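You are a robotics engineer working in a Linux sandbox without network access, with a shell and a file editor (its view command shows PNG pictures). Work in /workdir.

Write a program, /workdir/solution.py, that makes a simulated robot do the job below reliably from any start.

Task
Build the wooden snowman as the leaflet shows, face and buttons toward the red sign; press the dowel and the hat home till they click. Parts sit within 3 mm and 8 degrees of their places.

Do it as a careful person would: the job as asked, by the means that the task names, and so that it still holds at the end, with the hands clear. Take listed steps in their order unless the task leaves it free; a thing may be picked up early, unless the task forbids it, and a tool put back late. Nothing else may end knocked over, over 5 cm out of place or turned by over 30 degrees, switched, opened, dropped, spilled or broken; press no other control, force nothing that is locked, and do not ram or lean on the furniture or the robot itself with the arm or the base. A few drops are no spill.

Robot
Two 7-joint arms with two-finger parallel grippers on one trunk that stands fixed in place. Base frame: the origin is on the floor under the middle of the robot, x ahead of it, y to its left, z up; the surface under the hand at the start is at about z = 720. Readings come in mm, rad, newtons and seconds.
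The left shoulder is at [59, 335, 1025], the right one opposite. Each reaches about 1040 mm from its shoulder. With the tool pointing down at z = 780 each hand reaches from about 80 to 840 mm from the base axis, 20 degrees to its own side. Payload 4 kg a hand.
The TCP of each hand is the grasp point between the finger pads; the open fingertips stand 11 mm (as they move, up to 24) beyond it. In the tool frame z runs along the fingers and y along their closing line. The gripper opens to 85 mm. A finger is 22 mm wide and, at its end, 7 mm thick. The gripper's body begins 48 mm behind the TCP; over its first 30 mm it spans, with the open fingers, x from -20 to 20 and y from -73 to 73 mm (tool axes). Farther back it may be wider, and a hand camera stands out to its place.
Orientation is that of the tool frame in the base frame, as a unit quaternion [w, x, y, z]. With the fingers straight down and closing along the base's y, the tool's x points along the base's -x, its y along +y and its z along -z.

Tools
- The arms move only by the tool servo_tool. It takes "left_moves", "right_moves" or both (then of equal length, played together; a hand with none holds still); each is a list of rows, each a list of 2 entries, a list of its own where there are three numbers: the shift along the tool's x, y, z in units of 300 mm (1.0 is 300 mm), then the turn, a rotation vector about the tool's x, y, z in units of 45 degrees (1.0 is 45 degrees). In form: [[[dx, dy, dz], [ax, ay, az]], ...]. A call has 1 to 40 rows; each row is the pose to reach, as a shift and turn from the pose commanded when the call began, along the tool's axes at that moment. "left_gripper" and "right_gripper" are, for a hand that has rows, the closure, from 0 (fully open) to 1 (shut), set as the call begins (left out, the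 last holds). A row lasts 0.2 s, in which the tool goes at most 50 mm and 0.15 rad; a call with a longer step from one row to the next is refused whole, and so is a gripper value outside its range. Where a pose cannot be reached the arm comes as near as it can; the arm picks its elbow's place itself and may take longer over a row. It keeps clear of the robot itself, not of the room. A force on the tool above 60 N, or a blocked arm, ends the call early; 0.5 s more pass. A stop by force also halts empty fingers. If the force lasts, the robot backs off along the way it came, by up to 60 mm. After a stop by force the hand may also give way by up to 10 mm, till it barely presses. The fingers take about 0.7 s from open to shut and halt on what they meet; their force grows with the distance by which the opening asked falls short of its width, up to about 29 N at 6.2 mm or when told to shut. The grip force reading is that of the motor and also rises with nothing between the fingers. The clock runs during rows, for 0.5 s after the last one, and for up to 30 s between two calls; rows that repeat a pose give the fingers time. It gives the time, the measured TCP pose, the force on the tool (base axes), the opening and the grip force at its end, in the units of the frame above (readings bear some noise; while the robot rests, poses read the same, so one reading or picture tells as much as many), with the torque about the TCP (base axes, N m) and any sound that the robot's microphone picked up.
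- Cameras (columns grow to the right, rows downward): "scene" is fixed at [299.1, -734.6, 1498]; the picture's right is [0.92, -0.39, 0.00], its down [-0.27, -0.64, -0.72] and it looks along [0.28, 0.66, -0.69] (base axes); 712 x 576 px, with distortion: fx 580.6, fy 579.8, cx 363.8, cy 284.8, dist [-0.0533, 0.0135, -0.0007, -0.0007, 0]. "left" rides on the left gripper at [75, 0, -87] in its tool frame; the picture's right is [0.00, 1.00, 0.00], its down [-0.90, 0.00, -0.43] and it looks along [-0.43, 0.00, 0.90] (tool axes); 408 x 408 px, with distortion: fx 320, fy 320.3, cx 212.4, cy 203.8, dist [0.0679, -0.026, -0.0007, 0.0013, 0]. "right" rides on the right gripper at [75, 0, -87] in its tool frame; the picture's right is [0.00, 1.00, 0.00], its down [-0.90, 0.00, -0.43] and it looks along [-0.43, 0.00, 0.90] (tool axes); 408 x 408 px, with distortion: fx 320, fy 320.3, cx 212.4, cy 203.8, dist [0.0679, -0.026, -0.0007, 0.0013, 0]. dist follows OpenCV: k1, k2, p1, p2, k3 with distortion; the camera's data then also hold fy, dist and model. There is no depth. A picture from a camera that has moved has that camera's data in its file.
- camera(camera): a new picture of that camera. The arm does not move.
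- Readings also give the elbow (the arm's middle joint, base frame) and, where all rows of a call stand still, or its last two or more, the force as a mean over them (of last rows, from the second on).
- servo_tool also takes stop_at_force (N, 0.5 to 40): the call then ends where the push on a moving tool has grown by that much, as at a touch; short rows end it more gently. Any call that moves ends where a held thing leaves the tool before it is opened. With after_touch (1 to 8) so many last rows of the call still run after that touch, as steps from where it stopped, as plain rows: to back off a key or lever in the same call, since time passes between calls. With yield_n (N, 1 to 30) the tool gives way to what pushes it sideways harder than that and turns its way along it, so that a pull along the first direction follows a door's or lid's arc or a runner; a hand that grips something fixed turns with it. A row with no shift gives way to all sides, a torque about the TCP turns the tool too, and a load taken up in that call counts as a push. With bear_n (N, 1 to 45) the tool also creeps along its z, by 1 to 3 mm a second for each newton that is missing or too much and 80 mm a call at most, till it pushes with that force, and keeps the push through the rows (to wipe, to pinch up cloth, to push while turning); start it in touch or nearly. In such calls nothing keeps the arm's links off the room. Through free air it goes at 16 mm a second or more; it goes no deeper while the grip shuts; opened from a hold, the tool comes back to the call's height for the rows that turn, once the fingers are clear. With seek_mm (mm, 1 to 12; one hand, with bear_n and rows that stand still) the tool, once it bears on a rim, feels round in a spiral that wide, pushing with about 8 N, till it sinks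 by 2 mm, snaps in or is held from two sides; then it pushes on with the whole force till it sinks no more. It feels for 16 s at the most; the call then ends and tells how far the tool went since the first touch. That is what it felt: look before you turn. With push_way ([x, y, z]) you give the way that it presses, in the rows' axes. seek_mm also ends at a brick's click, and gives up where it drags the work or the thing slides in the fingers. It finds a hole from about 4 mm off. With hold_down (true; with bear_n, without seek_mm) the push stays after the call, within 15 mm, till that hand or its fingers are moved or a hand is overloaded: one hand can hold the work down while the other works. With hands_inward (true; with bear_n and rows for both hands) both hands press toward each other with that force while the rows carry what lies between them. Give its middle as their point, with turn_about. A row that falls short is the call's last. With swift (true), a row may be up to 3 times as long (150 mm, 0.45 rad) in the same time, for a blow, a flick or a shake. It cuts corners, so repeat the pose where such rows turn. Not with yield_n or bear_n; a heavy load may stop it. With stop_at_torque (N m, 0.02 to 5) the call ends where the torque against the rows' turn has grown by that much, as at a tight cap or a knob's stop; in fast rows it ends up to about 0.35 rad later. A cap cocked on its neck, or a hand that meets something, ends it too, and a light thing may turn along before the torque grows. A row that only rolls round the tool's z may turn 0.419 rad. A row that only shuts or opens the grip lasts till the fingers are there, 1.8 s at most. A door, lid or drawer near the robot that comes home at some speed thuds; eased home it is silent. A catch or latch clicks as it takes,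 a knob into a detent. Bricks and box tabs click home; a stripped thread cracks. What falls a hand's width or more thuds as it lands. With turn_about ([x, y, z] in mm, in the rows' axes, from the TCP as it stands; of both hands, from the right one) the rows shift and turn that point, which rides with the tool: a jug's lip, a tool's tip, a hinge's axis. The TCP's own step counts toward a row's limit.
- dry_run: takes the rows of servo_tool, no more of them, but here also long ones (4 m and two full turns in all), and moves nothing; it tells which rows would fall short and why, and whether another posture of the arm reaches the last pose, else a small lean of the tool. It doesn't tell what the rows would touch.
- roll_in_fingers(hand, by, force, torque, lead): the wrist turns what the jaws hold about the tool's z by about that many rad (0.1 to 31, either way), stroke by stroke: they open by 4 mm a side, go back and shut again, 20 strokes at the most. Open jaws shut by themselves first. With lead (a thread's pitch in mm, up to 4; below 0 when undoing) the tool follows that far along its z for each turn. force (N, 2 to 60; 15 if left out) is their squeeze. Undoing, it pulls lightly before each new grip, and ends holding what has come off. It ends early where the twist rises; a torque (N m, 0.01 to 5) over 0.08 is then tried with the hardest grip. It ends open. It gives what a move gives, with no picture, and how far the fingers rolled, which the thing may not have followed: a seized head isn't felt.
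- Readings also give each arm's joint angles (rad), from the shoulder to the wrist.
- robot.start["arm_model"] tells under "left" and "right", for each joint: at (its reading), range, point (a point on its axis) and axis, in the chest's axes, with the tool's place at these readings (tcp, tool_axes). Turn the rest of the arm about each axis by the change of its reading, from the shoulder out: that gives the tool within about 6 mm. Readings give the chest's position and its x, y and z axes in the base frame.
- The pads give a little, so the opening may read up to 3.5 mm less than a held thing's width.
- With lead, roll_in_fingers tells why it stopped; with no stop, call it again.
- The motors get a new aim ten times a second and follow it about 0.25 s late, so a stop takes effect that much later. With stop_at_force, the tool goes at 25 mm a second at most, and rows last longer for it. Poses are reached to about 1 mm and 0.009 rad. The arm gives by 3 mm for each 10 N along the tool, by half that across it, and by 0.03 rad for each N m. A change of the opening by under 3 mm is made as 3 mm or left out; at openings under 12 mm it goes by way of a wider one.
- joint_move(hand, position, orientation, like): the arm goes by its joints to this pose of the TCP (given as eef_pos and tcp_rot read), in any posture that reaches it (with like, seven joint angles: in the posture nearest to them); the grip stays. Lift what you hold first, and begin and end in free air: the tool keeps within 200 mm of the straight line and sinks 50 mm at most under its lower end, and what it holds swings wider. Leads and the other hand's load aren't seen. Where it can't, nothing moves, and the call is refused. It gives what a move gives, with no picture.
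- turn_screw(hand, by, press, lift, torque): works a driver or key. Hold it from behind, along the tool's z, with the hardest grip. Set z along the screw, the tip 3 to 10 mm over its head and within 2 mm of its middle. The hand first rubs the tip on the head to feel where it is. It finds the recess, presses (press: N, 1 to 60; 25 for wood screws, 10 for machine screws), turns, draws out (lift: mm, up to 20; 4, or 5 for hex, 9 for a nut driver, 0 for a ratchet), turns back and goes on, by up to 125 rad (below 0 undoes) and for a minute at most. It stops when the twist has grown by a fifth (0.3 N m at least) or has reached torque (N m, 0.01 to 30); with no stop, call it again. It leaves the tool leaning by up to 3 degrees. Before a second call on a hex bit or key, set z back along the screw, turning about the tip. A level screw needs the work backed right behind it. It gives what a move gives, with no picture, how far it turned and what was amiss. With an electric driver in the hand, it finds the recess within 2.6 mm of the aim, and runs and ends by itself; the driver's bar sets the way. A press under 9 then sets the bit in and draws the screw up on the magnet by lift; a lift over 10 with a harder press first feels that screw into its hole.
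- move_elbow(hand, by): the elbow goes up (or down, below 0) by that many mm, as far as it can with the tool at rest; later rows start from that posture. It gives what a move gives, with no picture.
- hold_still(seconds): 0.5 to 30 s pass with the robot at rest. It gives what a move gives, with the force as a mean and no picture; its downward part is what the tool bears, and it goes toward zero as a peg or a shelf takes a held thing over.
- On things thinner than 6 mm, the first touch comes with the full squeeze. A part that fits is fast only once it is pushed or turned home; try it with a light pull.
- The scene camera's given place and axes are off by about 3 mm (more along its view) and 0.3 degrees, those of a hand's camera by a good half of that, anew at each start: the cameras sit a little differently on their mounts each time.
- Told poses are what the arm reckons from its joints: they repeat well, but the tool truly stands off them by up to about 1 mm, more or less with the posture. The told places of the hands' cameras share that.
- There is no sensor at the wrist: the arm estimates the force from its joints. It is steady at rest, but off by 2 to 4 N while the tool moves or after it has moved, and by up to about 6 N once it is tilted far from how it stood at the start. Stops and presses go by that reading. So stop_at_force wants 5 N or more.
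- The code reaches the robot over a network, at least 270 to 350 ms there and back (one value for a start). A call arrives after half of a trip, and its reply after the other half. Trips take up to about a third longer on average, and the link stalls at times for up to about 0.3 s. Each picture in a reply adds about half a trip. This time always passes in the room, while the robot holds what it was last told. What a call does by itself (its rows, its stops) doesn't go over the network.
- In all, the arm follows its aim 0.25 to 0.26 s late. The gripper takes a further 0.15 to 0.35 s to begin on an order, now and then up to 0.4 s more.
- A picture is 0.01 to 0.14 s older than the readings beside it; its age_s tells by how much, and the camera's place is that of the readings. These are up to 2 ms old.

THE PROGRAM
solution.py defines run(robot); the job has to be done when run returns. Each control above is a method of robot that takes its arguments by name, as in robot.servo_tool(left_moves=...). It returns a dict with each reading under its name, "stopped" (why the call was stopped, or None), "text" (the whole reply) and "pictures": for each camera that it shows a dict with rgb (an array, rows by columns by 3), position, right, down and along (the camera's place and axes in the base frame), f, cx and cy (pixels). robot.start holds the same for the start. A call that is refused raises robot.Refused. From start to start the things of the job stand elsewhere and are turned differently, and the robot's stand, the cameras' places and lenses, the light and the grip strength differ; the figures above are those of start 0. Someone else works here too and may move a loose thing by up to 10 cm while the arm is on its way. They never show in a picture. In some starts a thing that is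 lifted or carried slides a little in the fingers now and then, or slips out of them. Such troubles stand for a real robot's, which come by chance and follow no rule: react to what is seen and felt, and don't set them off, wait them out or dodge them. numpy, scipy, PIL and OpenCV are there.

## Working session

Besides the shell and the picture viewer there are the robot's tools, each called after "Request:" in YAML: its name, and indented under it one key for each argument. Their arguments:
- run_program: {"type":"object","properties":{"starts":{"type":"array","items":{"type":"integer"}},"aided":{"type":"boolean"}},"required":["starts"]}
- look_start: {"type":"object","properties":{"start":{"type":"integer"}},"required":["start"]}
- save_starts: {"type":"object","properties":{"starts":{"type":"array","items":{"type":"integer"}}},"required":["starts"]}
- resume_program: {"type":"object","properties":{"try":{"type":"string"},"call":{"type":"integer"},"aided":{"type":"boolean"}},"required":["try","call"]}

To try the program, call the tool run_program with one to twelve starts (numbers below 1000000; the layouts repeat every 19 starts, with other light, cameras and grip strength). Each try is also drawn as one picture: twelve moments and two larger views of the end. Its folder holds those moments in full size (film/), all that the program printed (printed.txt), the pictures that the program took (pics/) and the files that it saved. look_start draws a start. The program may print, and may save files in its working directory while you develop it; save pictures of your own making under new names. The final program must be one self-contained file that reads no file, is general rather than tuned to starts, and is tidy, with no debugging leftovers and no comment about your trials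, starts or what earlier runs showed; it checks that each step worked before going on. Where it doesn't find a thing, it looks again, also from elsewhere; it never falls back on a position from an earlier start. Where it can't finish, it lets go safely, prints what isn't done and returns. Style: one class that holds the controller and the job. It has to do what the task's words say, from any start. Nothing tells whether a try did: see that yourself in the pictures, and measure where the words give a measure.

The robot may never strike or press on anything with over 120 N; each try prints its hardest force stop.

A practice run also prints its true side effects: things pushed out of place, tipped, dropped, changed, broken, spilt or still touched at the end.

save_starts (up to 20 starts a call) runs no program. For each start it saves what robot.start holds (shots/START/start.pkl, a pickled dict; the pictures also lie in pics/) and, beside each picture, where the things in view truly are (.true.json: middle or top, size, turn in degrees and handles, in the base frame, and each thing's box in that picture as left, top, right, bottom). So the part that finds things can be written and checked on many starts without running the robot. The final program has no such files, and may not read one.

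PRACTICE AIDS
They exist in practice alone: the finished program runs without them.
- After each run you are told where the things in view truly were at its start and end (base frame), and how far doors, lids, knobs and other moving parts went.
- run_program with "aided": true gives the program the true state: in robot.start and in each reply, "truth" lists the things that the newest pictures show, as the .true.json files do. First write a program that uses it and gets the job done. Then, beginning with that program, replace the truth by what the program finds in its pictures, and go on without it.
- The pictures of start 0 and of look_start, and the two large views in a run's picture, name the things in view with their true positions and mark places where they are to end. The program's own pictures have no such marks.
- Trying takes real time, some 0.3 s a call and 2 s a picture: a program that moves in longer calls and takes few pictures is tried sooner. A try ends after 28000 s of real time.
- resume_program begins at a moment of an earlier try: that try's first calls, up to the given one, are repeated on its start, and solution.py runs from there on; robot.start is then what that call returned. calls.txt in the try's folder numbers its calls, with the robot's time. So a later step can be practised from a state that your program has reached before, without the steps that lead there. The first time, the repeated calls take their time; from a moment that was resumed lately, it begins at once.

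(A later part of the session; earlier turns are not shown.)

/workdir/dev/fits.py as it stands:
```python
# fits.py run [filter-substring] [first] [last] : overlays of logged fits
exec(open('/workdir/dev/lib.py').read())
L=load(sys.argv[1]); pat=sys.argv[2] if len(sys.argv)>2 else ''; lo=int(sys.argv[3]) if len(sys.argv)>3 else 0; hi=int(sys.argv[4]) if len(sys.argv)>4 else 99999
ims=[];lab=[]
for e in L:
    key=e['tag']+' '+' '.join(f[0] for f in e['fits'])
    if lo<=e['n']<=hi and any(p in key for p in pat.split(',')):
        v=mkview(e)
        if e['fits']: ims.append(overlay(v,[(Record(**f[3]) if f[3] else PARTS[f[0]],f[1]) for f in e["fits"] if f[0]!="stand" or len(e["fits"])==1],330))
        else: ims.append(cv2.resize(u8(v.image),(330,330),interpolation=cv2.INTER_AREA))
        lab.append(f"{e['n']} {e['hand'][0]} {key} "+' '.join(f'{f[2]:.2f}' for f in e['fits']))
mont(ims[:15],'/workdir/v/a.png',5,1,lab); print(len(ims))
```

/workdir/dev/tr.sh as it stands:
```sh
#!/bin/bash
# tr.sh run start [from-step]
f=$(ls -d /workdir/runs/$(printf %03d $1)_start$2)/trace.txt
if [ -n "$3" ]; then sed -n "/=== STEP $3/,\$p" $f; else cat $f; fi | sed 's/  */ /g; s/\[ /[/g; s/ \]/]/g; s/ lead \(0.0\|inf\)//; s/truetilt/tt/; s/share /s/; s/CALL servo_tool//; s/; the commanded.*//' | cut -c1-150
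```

```bash
cd /workdir && dev/tr.sh 31 2; python dev/fits.py 31:2 sight,watch
```

```text
[0 628s] === STEP nose
[2 632s] inspect nose l 1 [535.1 203.6 741.5] az -0.8 tilt 88.4 s0.99 err [0.1 -1.4 -0.5] yaw -0.8 tt 0
[4 636s] inspect nose l 2 [535.2 203.9 742.1] az -23.5 tilt 89.6 s0.99 err [0.2 -1.1 0.1] yaw -0.2 tt 0
[4 636s] PLAN nose left cost 20 pick az -0 tilt 10 camaz 180 put az -1 tilt 10 camaz 179 [569. -62. 854.] yaw -97 grip [-17.4 0. 22.8]
[7 646s] take nose l 1 [535.2 204. 742.] az -0.2 tilt 90.0 s1.00 err [0.2 -1. 0.] yaw -0.2 tt 0
[15 662s] see_load nose l 1 [582.8 -26. 876.] az 9.3 tilt 88.6 s0.80 err [-0.2 -1. 2.] yaw -1.0 tt 0
[15 662s] sight stand l 1 [595.7 -65. 736.] az 179.4 tilt 0.0 s1.00 err [-0.3 -1. 0.] yaw -0.6 tt 0
[15 662s] sight head l 1 [596.1 -64.3 854.] az 178.7 tilt 0.3 s0.92 err [0.1 -1.3 0.] yaw -0.3 tt 0
[18 669s] see_load nose r 1 [544.9 -63.3 852.5] az -173.6 tilt 90.3 s0.77 err [-0.1 -0.3 0.5] yaw -0.3 tt 1
[18 669s] watch head r 1 [595.4 -64.3 854.2] az 178.7 tilt 0.5 s0.81 err [-0.6 -1.3 0.2] yaw -0.3 tt 0
[23 676s] see_load nose r 1 [553.4 -63.6 854.2] az -29.6 tilt 89.9 s0.98 err [0.4 -0.6 0.2] yaw -0.4 tt 0
[23 676s] watch head r 1 [595.4 -64.3 854.1] az 178.7 tilt 0.7 s0.83 err [-0.6 -1.3 0.1] yaw -0.3 tt 0
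[23 676s] pushed nose short 3.0 clicks 2
[29 684s] see_load nose r 1 [562.2 -62.9 854.5] az 160.0 tilt 90.2 s0.88 err [0.2 -0.9 0.5] yaw -1.3 tt 0
[29 684s] watch head r 1 [599.2 -64.4 854.2] az 178.7 tilt 1.0 s0.82 err [-0.8 -1.4 0.2] yaw 2.7 tt 1
[29 684s] pushed nose short -2.0 clicks 2
[32 689s] see_load nose l 1 [585.9 -27.1 874.7] az 11.5 tilt 89.0 s1.00 err [-0.1 -1.1 -0.3] yaw -0.5 tt 1
[32 689s] sight stand l 1 [595.8 -64.3 736.] az 179.4 tilt 0.0 s1.00 err [-1.2 -0.3 -0.] yaw -0.6 tt 0
[32 689s] sight head l 1 [599.9 -63.7 854.] az 176.5 tilt 1.6 s0.94 err [-0.1 -0.7 0.] yaw 0.5 tt 1
[35 694s] see_load nose r 1 [548.4 -61.3 856.3] az 1.9 tilt 87.4 s0.90 err [-0.6 -0.3 0.3] yaw -0.4 tt 2
[35 694s] watch head r 1 [599.6 -63.7 854.1] az 176.5 tilt 1.9 s0.85 err [-0.4 -0.7 0.1] yaw 0.5 tt 1
[40 701s] see_load nose r 1 [557.7 -61.5 855.2] az 0.5 tilt 88.5 s0.95 err [-0.3 -0.5 0.2] yaw -0.4 tt 1
[40 701s] watch head r 1 [599.6 -63.6 854.] az 176.5 tilt 1.9 s0.83 err [-0.4 -0.6 0.] yaw 0.5 tt 1
[40 701s] pushed nose short 3.0 clicks 2
[46 708s] see_load nose r 1 [567.2 -62.9 855.4] az 161.7 tilt 90.4 s1.00 err [0.2 -0.9 0.4] yaw 0.6 tt 1
[46 708s] watch head r 1 [599.9 -63.7 855.6] az 176.5 tilt 2.3 s0.36 err [-6.1 -0.7 0.6] yaw -1.5 tt 3
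[46 708s] >> nose: the head is not where it was
[53 724s] inspect nose r 1 [570.1 -62.2 856.3] az 175.7 tilt 94.2 s0.34 err [140.1 21.8 124.3] yaw 98.3 tt 93
[57 736s] inspect nose r 2 [568.5 -62.5 859.2] az 177.7 tilt 101.9 s0.39 err [138.5 21.5 127.2] yaw 103.6 tt 93
[71 769s] inspect nose r 1 [434. -86.1 738.4] az 84.9 tilt 99.4 s1.00 err [4. -2.1 6.4] yaw 5.4 tt 93
[73 772s] inspect nose r 2 [431.3 -84.8 732.7] az 104.9 tilt 90.7 s0.93 err [1.3 -0.8 0.7] yaw 0.3 tt 93
[73 772s] PLAN nose right cost 35 pick az -99 tilt 0 camaz 81 put az -177 tilt 2 camaz 177 [574. -61. 855.] yaw 3 grip [-17. 0. 21.7]
[75 777s] take nose r 1 [430.7 -84.9 731.5] az 80.9 tilt 90.0 s0.93 err [0.7 -0.9 -0.5] yaw -0.1 tt 93
[83 793s] see_load nose r 1 [587.8 -12.2 877.6] az 13.8 tilt 89.0 s0.74 err [0.8 -1.2 1.6] yaw -3.9 tt 88
[83 793s] sight stand r 1 [596.9 -64. 736.] az 179.6 tilt 0.0 s1.00 err [-0.1 0. 0.] yaw -0.4 tt 0
[83 793s] sight head r 1 [603.7 -63.4 854.1] az 179.4 tilt 2.7 s0.90 err [-0.3 -0.4 0.1] yaw 0.4 tt 3
[86 803s] see_load nose l 1 [551.3 -64. 853.9] az 4.7 tilt 87.3 s0.91 err [-0.7 -2. -0.1] yaw -3.9 tt 88
[86 803s] watch head l 1 [602.6 -63.4 853.8] az 179.4 tilt 2.8 s0.95 err [-1.4 -0.4 -0.2] yaw 0.4 tt 3
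[91 810s] see_load nose l 1 [561. -62.8 855.9] az 4.2 tilt 86.3 s0.95 err [-1. -2.8 -0.1] yaw -3.9 tt 88
[91 810s] watch head l 1 [602.7 -63.4 853.8] az 179.4 tilt 3.0 s0.91 err [-1.3 -0.4 -0.2] yaw 0.4 tt 3
[91 810s] pushed nose short 2.8 clicks 2
[97 818s] see_load nose l 1 [569.5 -63. 855.3] az 8.9 tilt 89.1 s0.97 err [-0.5 -2. -0.7] yaw -4.3 tt 89
[97 818s] watch head l 1 [607.4 -63.4 854.7] az 179.4 tilt 3.4 s0.73 err [-0.6 -0.4 -0.3] yaw 5.4 tt 4
[97 818s] pushed nose short -1.2 clicks 2
[98 820s] >> nose: there is no free way to the snowman with the nose
[101 828s] see_load nose r 1 [500.2 80.1 759.9] az -1.6 tilt 86.5 s0.57 err [0.2 -1.9 1.9] yaw -7.1 tt 89
[113 850s] inspect nose l 1 [501. 82.3 732.5] az -172.6 tilt 91.0 s1.00 err [-0. 0.3 1.5] yaw 0.2 tt 90
[115 854s] inspect nose l 2 [500.6 81.5 730.8] az 30.5 tilt 89.8 s1.00 err [-0.4 -0.5 -0.2] yaw -0.3 tt 90
[115 854s] PLAN nose left cost 47 pick az -173 tilt 0 camaz -173 put az -178 tilt 3 camaz 179 [580. -63. 856.] yaw 2 grip [-17. 0. 21.7]
[118 863s] take nose l 1 [500.8 81.5 731.5] az 6.9 tilt 90.0 s0.97 err [-0.2 -0.5 0.5] yaw -0.1 tt 90
[123 872s] >> nose: there is no free way to the snowman with the nose
[123 872s] === FAILED nose
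12
```

View /workdir/v/a.png

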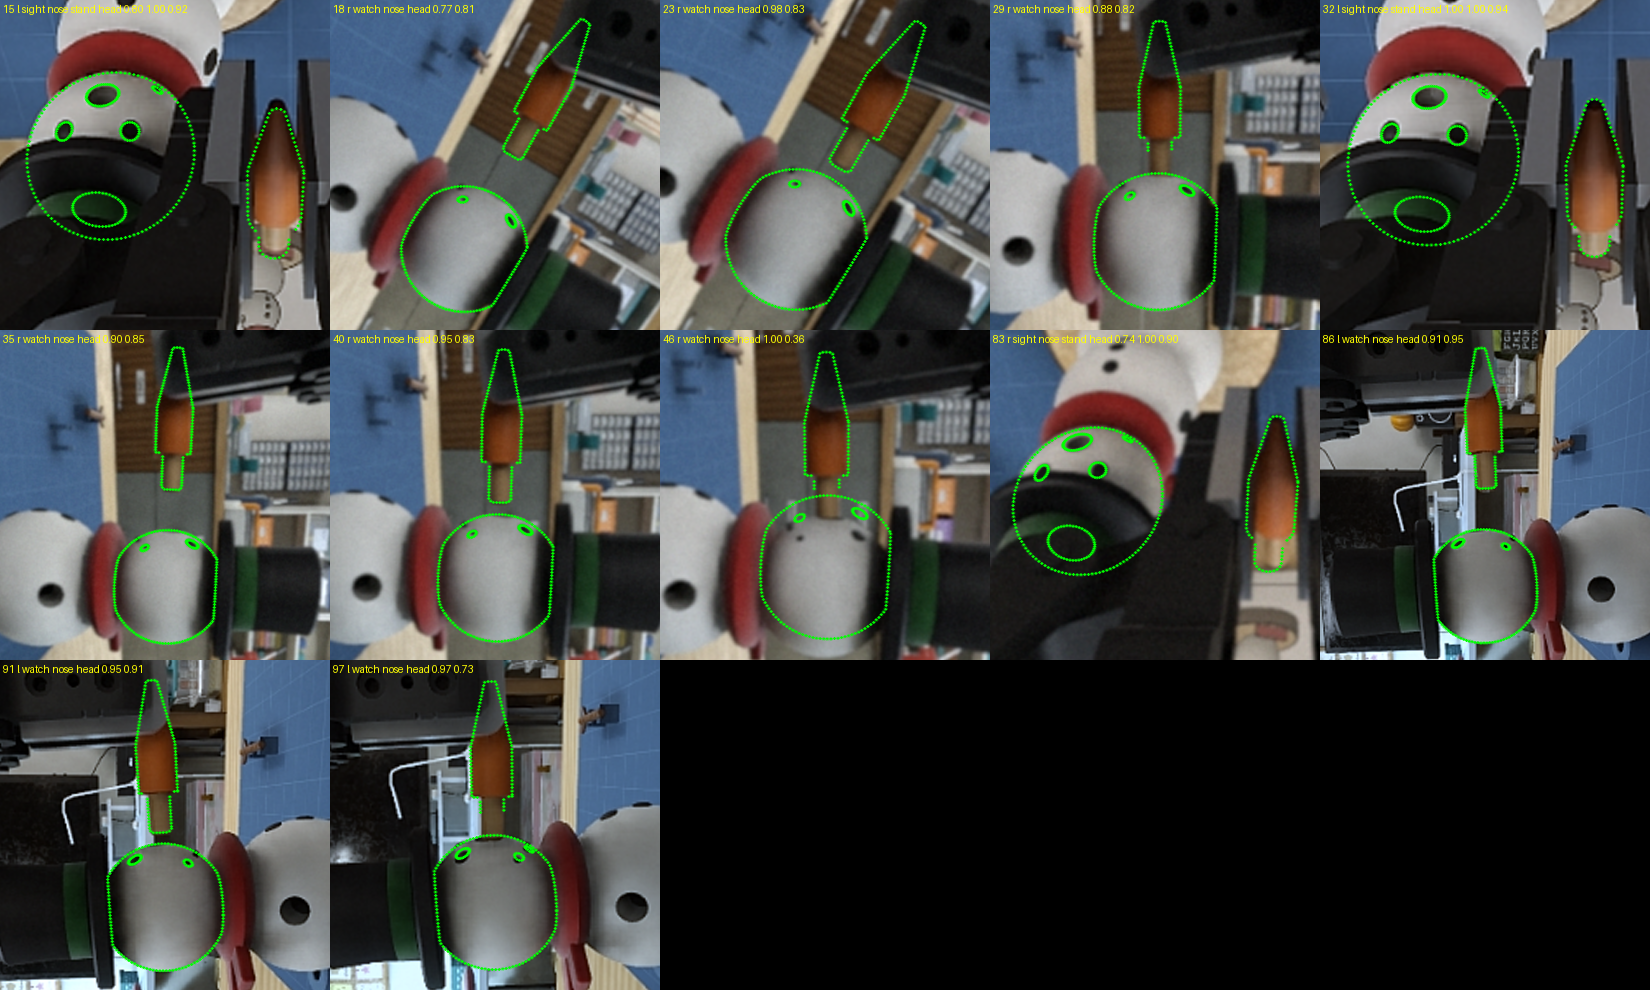

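```bash
cd /workdir && ls . src dev && wc -l src/* && cat src/a_geometry.py src/b_parts.py
```

```text
.:
dev
pics
runs
shots
solution.py
src
start0
v

dev:
_state.py
base.py
base2.py
build.sh
calls.py
camlib.py
e1.py
e2.py
e3.py
e4.py
e5.py
e6.py
fits.py
hook.py
lib.py
mont.py
rep.py
show.py
state.py
t_cal.py
t_cal2.py
t_col.py
t_crown.py
t_det.py
t_fit.py
t_kin.py
t_mount.py
t_plan.py
t_s.py
t_soft.py
tr.sh
x1.py
x2.py
x3.py
x4.py
x5.py
x6.py
x7.py

src:
a_geometry.py
b_parts.py
c_vision.py
e_motion.py
f_look.py
g_job.py
  230 src/a_geometry.py
  180 src/b_parts.py
  386 src/c_vision.py
  234 src/e_motion.py
  199 src/f_look.py
  450 src/g_job.py
 1679 total
"""Builds the wooden snowman of the leaflet with two arms and their hand cameras.

Lengths are in mm and angles in degrees, joint angles apart. A pose is a 4 x 4 matrix in the base frame.
Every part has its z along its bore or peg and goes home along its -z; its x is the snowman's front.
"""
import itertools
import math
from types import SimpleNamespace as Record

import cv2
import numpy as np
from scipy.spatial.transform import Rotation

HANDS = ('left', 'right')
OTHER = {'left': 'right', 'right': 'left'}
SIDE = {'left': 1, 'right': -1}
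X, Y, Z = np.eye(3)


# ---------------------------------------------------------------- poses

def pose(at=(0, 0, 0), axes=np.eye(3)):
    result = np.eye(4)
    result[:3, :3], result[:3, 3] = axes, at
    return result


def turn(vector):
    """The pose of a turn by a rotation vector."""
    return pose(axes=Rotation.from_rotvec(vector, degrees=True).as_matrix())


def turn_of(frame):
    return Rotation.from_matrix(frame[..., :3, :3]).as_rotvec(degrees=True)


def place(frame):
    return frame[..., :3, 3]


def inverse(frame):
    return pose(-frame[:3, :3].T @ place(frame), frame[:3, :3].T)


def carried(frame, points):
    """Points given in a frame, or in each of several, as seen from outside it."""
    return points @ np.swapaxes(frame[..., :3, :3], -1, -2) + place(frame)[..., None, :]


def moved(frame, by):
    return pose(by) @ frame


def turned(frame, vector, about=None):
    about = place(frame) if about is None else about
    return pose(about) @ turn(vector) @ pose(-about) @ frame


def norm(vector):
    return np.linalg.norm(vector, axis=-1)


def unit(vector):
    return vector / (norm(vector)[..., None] + 1e-12)


def wrapped(angle):
    return (angle + 180) % 360 - 180


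def bearing(vector):
    return math.degrees(math.atan2(vector[1], vector[0]))


def heading(azimuth, elevation=0):
    a, e = math.radians(azimuth), math.radians(elevation)
    return np.array([math.cos(a) * math.cos(e), math.sin(a) * math.cos(e), math.sin(e)])


def swing(start, end):
    """The rotation vector of the shortest turn from one direction to another."""
    axis = np.cross(start, end)
    return unit(axis) * math.degrees(math.atan2(norm(axis), start @ end))


def along(at, z_axis, x_near=X):
    """The pose at a point with this z axis and its x axis as near as can be to x_near."""
    z_axis = unit(np.asarray(z_axis, float))
    y_axis = np.cross(z_axis, x_near)
    y_axis = unit(y_axis if norm(y_axis) > 1e-6 else np.cross(z_axis, Y))
    return pose(at, np.column_stack([np.cross(y_axis, z_axis), y_axis, z_axis]))


def line(start, end, step, laps=0):
    """Tool poses on a straight way, in steps that one row can make, with so many added rolls about the fingers."""
    lean = swing(start[:3, 2], end[:3, 2])
    roll = turn_of(inverse(turned(start, lean)) @ end)[2] + 360 * laps
    shift = place(end) - place(start)
    count = max(1, math.ceil(norm(shift) / step), math.ceil(math.hypot(norm(lean), roll) / min(8, 1 + step / 3)))
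    return [moved(turned(start, lean * k), shift * k) @ turn(Z * roll * k) for k in np.arange(1, count + 1) / count]


def viewpoint(target, distance, axes, rise=8):
    """The tool pose with these axes whose camera has a point so far off, so many degrees over the picture's middle."""
    ray = turn(Y * rise)[:3, :3] @ CAMERA_WAY
    return pose(target - axes @ (CAMERA_AT + ray * distance), axes)


DOWN = turn(Y * 180)


def tool(at, azimuth=0, tilt=0, roll=0):
    """A tool pose whose fingers lean toward an azimuth; its camera is below at roll 0 and on top at 180."""
    return pose(at) @ turn(Z * azimuth) @ turn(Y * -tilt) @ DOWN @ turn(Z * roll)


# ---------------------------------------------------------------- arm and gripper

FULL_OPENING = 85.0
CAMERA_AT = np.array([75.0, 0, -87])
CAMERA_WAY = unit(np.array([-0.43, 0, 0.903]))
EASY_JOINTS = np.array([-0.3, 0.55, -0.65, 1.45, 0.35, 1.33, 0])


def arm_of(model, chest):
    axes = unit(np.array(model['axis']) @ chest[:3, :3].T)
    cross = np.array([np.cross(np.eye(3), axis) for axis in axes])
    at_tool = chest @ pose(model['tcp'], Rotation.from_matrix(np.array(model['tool_axes']).T).as_matrix())
    return Record(zero=np.array(model['at']), limits=np.array(model['range']), axes=axes, cross=cross,
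                  points=carried(chest, np.array(model['point'])), tool=at_tool)


def forward(arm, joints):
    """The tool's pose, and a point on each joint's axis with its direction, for one posture or many."""
    batch = joints.shape[:-1]
    rotation, offset = np.broadcast_to(np.eye(3), batch + (3, 3)), np.zeros(batch + (3,))
    points, axes = np.empty(batch + (7, 3)), np.empty(batch + (7, 3))
    for i in range(7):
        points[..., i, :] = rotation @ arm.points[i] + offset
        axes[..., i, :] = rotation @ arm.axes[i]
        angle = (joints[..., i] - arm.zero[i])[..., None, None]
        cross = arm.cross[i]
        rotation = rotation @ (np.eye(3) + np.sin(angle) * cross + (1 - np.cos(angle)) * (cross @ cross))
        offset = points[..., i, :] - rotation @ arm.points[i]
    frame = np.zeros(batch + (4, 4))
    frame[..., :3, :3], frame[..., :3, 3], frame[..., 3, 3] = rotation, offset, 1
    return frame @ arm.tool, points, axes


def jacobian(frame, points, axes, length):
    levers = np.cross(axes, place(frame)[..., None, :] - points) / length
    return np.swapaxes(np.concatenate([levers, axes], -1), -1, -2)


def joint_step(arm, joints, goal, pull=0.0):
    """The least change of the joints toward a pose, drawn toward an easy posture by pull; and the miss."""
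    frame, points, axes = forward(arm, joints)
    rotation = goal[..., :3, :3] @ np.swapaxes(frame[..., :3, :3], -1, -2)
    miss = np.concatenate([(place(goal) - place(frame)) / 300, np.radians(turn_of(rotation))], -1)
    jac = jacobian(frame, points, axes, 300)
    flipped = np.swapaxes(jac, -1, -2)
    solver = flipped @ np.linalg.inv(jac @ flipped + 1e-4 * np.eye(6))
    drift = (pull * (EASY_JOINTS - joints) * [1, 1, 1, 1, 0.2, 1, 0])[..., None]
    change = (solver @ (miss[..., None] - jac @ drift) + drift)[..., 0]
    return change * np.minimum(1, 0.3 / (abs(change).max(-1, keepdims=True) + 1e-9)), norm(miss)


def joint_room(arm, joints):
    """How far the nearest joint is from its limit, the straight elbow counting as one."""
    room = np.minimum(joints - arm.limits[:, 0], arm.limits[:, 1] - joints).min(-1)
    return np.minimum(room, joints[..., 3] - 0.3)


def cramp(room):
    """The cost of working with so little room for the joints."""
    return 200 * np.maximum(0.4 - room, 0)


def postures(arm, goals):
    """An easy posture for each of the tool poses, and the room that its joints have (below 0: out of reach)."""
    goals = np.array(goals)
    joints = np.tile(EASY_JOINTS, (len(goals), 1))
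    for _ in range(12):
        frame = forward(arm, joints)[0]
        roll = turn_of(np.swapaxes(frame[:, :3, :3], 1, 2) @ goals[:, :3, :3])[:, 2]
        joints[:, 6] += np.radians(roll) * np.sign(arm.axes[6] @ arm.tool[:3, 2])
        joints += joint_step(arm, joints, goals)[0]
    for pull in [0.25] * 25 + [0] * 5:
        change, miss = joint_step(arm, joints, goals, pull)
        joints += change
    joints = np.radians(wrapped(np.degrees(joints)))
    return joints, np.where(miss < 2e-3, joint_room(arm, joints), -1)


def followed(arm, joints, path):
    """The postures by which the servo follows a path, or None where it cannot."""
    result = []
    for goal in path:
        for _ in range(3):
            change, miss = joint_step(arm, joints, goal)
            joints = joints + change
        if miss > 5e-3 or joint_room(arm, joints) < 0.03:
            return None
        result.append(joints)
    return np.array(result)


def fingertip(opening):
    """How far the fingertips stand beyond the TCP."""
    return math.sqrt(57.5 ** 2 - (opening / 2 - 5.7) ** 2) - 32.8


def gripper_balls(opening):
    """Balls (x, y, z, radius) in the tool frame that cover the fingers, the gripper, its camera and the wrist."""
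    tip, half = fingertip(opening), opening / 2
    balls = [(0, 0, -69, 20), (0, 0, -110, 42), (0, 0, -150, 46), (-45, 0, -115, 16), (75, 0, -87, 22),
             (55, 0, -108, 16), (0, 0, -200, 46), (0, 0, -250, 46), (0, 0, -305, 52)]
    for side in (1, -1):
        balls += [(x, side * (half + 3.5), tip - back, 3.5) for x in (-7.5, 0, 7.5) for back in (3.5, 14, 25)]
        balls += [(0, side * (half + 13), tip - 44, 14), (0, side * (half / 2 + 26), -42, 18),
                  (0, side * (50 + half / 10), -62, 20), (0, side * 25, -69, 20), (45, side * 22, -162, 27)]
    return np.array(balls)


def arm_balls(arm, joints, in_tool):
    """The balls that cover the hand, with what it holds, and the forearm in each posture."""
    frame, points, _ = forward(arm, joints)
    share = np.linspace(0.15, 1, 6)[:, None]
    forearm = points[..., 5:6, :] * (1 - share) + points[..., 3:4, :] * share
    return np.concatenate([carried(frame, in_tool[:, :3]), forearm], -2), np.r_[in_tool[:, 3], [52] * len(share)]


# ---------------------------------------------------------------- the kit's parts

RING = np.array([heading(a) for a in np.arange(0, 360, 7.5)])
TABLE, BOARD, LEAFLET_SLANT = 720.0, 726.0, 26.0
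ARM_ELEVATION, TAILS = 25.0, -145.0
SIGN_AT = pose((44, 0, 17))


def lathe(*profile):
    """Points of a convex body of revolution with these (z, radius) rings."""
    return np.concatenate([RING * radius + Z * z for z, radius in profile])


def rod(radius, start, end, chamfer):
    return lathe((start, radius - chamfer), (start + chamfer, radius), (end - chamfer, radius),
                 (end, radius - chamfer))


def box(frame, *half):
    return carried(frame, np.array(list(itertools.product((-1, 1), repeat=3))) * half)


def mark(at, normal, radius):
    """A round dark place on a surface: a hole or a dot of paint."""
    return Record(frame=along(at, normal), radius=radius)


def dot(ball_radius, azimuth, elevation, radius):
    way = heading(azimuth, elevation)
    return mark(way * math.sqrt(ball_radius ** 2 - radius ** 2), way, radius)


def bore(half, radius):
    return [mark(Z * half, Z, radius), mark(-Z * half, -Z, radius)]


def shape(colour, radius, half, solids, marks=(), **traits):
    """A part's model. girth bounds it about its axis; raised is its middle's height on its rest; a soft part is
    held at a width, a round one may sit at any turn about its axis, and a reversible one either way up."""
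    usual = dict(girth=radius, width=2 * radius, raised=None, soft=False, round=False, reversible=False,
                 shown=(-math.inf, math.inf))
    return Record(colour=colour, radius=radius, half=half, solids=solids, marks=marks, **{**usual, **traits})


def ball(radius, half, dots):
    rings = [(z, math.sqrt(radius ** 2 - z ** 2)) for z in half * np.sin(np.linspace(-1, 1, 17)) / math.sin(1)]
    return shape('white', radius, half, [lathe(*rings)], bore(half, 5.65) + [dot(radius, *spot) for spot in dots],
                 round=not dots, reversible=not dots)


def twig():
    branches = [carried(along(Z * 19, (0, side * 10.5, 8)), rod(1.9, 0, 13.2, 0.4)) for side in (1, -1)]
    return shape('brown', 3.25, 32, [rod(3.25, -32.3, 31.3, 0.8)] + branches, girth=11, raised=16)


def scarf():
    ring = lathe(*[(4 * math.sin(a), 20 * math.cos(a)) for a in np.linspace(-1.3, 1.3, 11)])
    tails = [box(turn(Z * (TAILS + a)) @ pose(X * 22), 8, 3.5, 2) for a in (13, -13)]
    return shape('red', 20, 4, [ring] + tails, bore(4, 5.5), soft=True, width=36.5)


def cut(part, low, high):
    """The stretch of a part that shows between two places on its axis."""
    solids = [np.clip(solid, (-math.inf, -math.inf, low), (math.inf, math.inf, high)) for solid in part.solids]
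    return Record(**{**vars(part), 'solids': solids, 'shown': (low + 0.1, high - 0.1)})


def squashed(part, way, width):
    """A soft part as it looks when it is squeezed to a width along a direction of its own."""
    squeeze = pose(axes=np.eye(3) + (width / (2 * part.radius) - 1) * np.outer(way, way))
    return Record(**{**vars(part), 'solids': [carried(squeeze, solid) for solid in part.solids],
                     'marks': [Record(frame=squeeze @ spot.frame, radius=spot.radius) for spot in part.marks]})


PARTS = {
    'stand': shape('wood', 52, 10, [lathe((10, 50.5))], [mark(Z * 10, Z, 5.2)]),
    'sign': shape('red', 7, 7, [box(pose(), 1.5, 24, 7)], girth=24),
    'dowel': shape('wood', 4.85, 78, [rod(4.85, -78, 78, 1)], round=True, reversible=True),
    'large ball': ball(28, 23, []),
    'buttoned ball': ball(23, 19, [(90, ARM_ELEVATION, 3.7), (-90, ARM_ELEVATION, 3.7),
                                   (0, 24, 2.5), (0, 0, 2.5), (0, -24, 2.5)]),
    'scarf': scarf(),
    'head': ball(19, 16, [(0, 0, 3.5), (24, 25, 2.0), (-24, 25, 2.0), (37, -20, 1.3), (-37, -20, 1.3),
                          (19, -32, 1.3), (-19, -32, 1.3), (0, -35, 1.3)]),
    'brim': shape('dark', 23, 2.5, [rod(23, -2.5, 2.5, 0.5)], bore(2.5, 6), raised=11.5, round=True, reversible=True),
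    'crown': shape('dark', 14.8, 13, [rod(14.5, -13, 13, 1), rod(14.8, -13, -6, 0.2)], round=True),
    'nose': shape('orange', 5.5, 20, [lathe((-8.3, 5.5), (4.5, 5.5), (20.5, 1.5)), rod(3.2, -19.4, -7, 0.8)], raised=16),
    'left twig': twig(),
    'right twig': twig(),
}
STANDING_DOWEL, DOWEL_TOP = cut(PARTS['dowel'], -48, 80), cut(PARTS['dowel'], 58, 80)

# The leaflet's steps: the height of each stacked part over the stand's middle, and for each plugged part its host,
# the direction of its socket and how far its middle lies from the host's.
STACKED = {'dowel': 74, 'large ball': 33, 'buttoned ball': 75, 'scarf': 98, 'head': 118, 'brim': 136.5, 'crown': 152}
PLUGGED = {'nose': ('head', heading(0), 27), 'left twig': ('buttoned ball', heading(-90, ARM_ELEVATION), 38.5),
           'right twig': ('buttoned ball', heading(90, ARM_ELEVATION), 38.5)}
STEPS = [*STACKED, *PLUGGED]
HOSTS = {**dict.fromkeys(STACKED, 'dowel'), 'dowel': 'stand', **{name: entry[0] for name, entry in PLUGGED.items()}}
PRESSED, TWIGS = ('dowel', 'crown'), ('left twig', 'right twig')
SOCKET_DEPTH = 13.0

# What the kit's parts rest on at first, as upright cylinders on the board: radius and height.
RESTS = {'dowel': (12.5, 30), 'brim': (18, 9), 'nose': (19, 16), 'left twig': (27, 16), 'right twig': (27, 16)}


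def distance_from(part, frame, points):
    """How far points lie outside the cylinder, or the ball, that holds a part."""
    local = (points - place(frame)) @ frame[:3, :3]
    gap = np.hypot(np.maximum(norm(local[..., :2]) - part.girth, 0), np.maximum(abs(local[..., 2]) - part.half, 0))
    return np.maximum(gap, norm(local) - part.radius) if part.colour == 'white' else gap


def balls_of(part, frame):
    """Balls (x, y, z, radius) that cover a part."""
    size = min(part.girth, part.half)
    centres = RING[::6] * (part.girth - size) if part.girth > part.half else \
        np.outer(np.linspace(-1, 1, 9) * (part.half - size), Z)
    return np.column_stack([carried(frame, centres), np.full(len(centres), size)])


def solids_of(part, frame):
    return [carried(frame, solid) for solid in part.solids]


def underside(part, frame):
    """The height of a part's lowest point."""
    return min(solid[:, 2].min() for solid in solids_of(part, frame))


def restings(name):
    """The ways in which a part may rest over the origin, the usual one first: (model, poses)."""
    part = PARTS[name]
    standing = [pose(Z * (BOARD + part.half))]

    def lying(height, yaws):
        return [along(Z * (BOARD + height), heading(yaw), Z) for yaw in yaws]
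    if name in PLUGGED:
        return [(part, lying(height, range(0, 360, 10))) for height in (part.raised, part.radius)]
    return {'dowel': [(STANDING_DOWEL, standing), (part, lying(part.radius, range(0, 180, 4)))],
            'scarf': [(part, [standing[0] @ turn(Z * yaw) for yaw in range(0, 360, 15)])],
            'brim': [(part, [pose(Z * (BOARD + PARTS['brim'].raised))]), (part, standing)],
            'crown': [(part, standing), (part, lying(part.radius, range(0, 180, 15)))]}.get(name, [(part, standing)])


def righted(name, frame):
    """Of the poses in which a part looks the same, the one whose z, or for a plugged part whose x, is most up."""
    if name == 'nose' or name in ('dowel', 'crown') and abs(frame[2, 2]) < 0.5:
        return along(place(frame), frame[:3, 2], Z)
    if name in PLUGGED:
        return frame if frame[2, 0] > 0 else frame @ turn(Z * 180)
    if frame[2, 2] < 0 and (PARTS[name].reversible or name == 'scarf'):
        return frame @ turn(heading(TAILS) * 180)
    return frame


def holds(name):
    """The ways to take a part: (pose of the fingertips' middle in its frame, how far short of it they may stay, cost).

    A plugged part is taken with one corner of the fingertips, clear of the posts of its rest and of the scarf."""
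    def by_corner(side, at, below, tilt, roll):
        corner = pose((-below, 0, at)) @ along((0, 0, 0), X, -Z) @ tool((0, 0, 0), 0, tilt, roll)
        return corner @ pose(X * 11 * (-side if roll else side))
    if name == 'nose':
        return [(by_corner(1, 6, 3, tilt, 0), 1, abs(tilt - 10)) for tilt in (0, 10, 20, 30)]
    if name in TWIGS:
        return [(by_corner(-1, 6.3 - 3.5 * math.tan(math.radians(tilt)), 3.5, tilt, 180), 2.5, abs(tilt - 62))
                for tilt in (57, 62, 66)]
    azimuths, aside = range(0, 360, 15), 5 if name in ('scarf', 'brim') else 0
    ways = [(0, tilt, 10) for tilt in range(0, 181, 15)]
    if name == 'scarf':
        azimuths = [TAILS + a + b for a in (0, 180) for b in range(-30, 31, 10)]
        ways = [(0, tilt, 10) for tilt in (0, 5, 10, 15)]
    elif name == 'dowel':
        ways = [(66, tilt, 10) for tilt in (0, 15, 30)] + [(-20, 60, 16), (-20, 75, 13), (-20, 90, 10)]
    return [(tool(Z * at, azimuth, tilt, roll) @ pose((np.sign(tilt) * (aside if roll else -aside), 0, 12)), spare,
             0.3 * min(tilt, 180 - tilt) + 10 * (roll == 0))
            for azimuth in azimuths for at, tilt, spare in ways for roll in (180, 0)]
```

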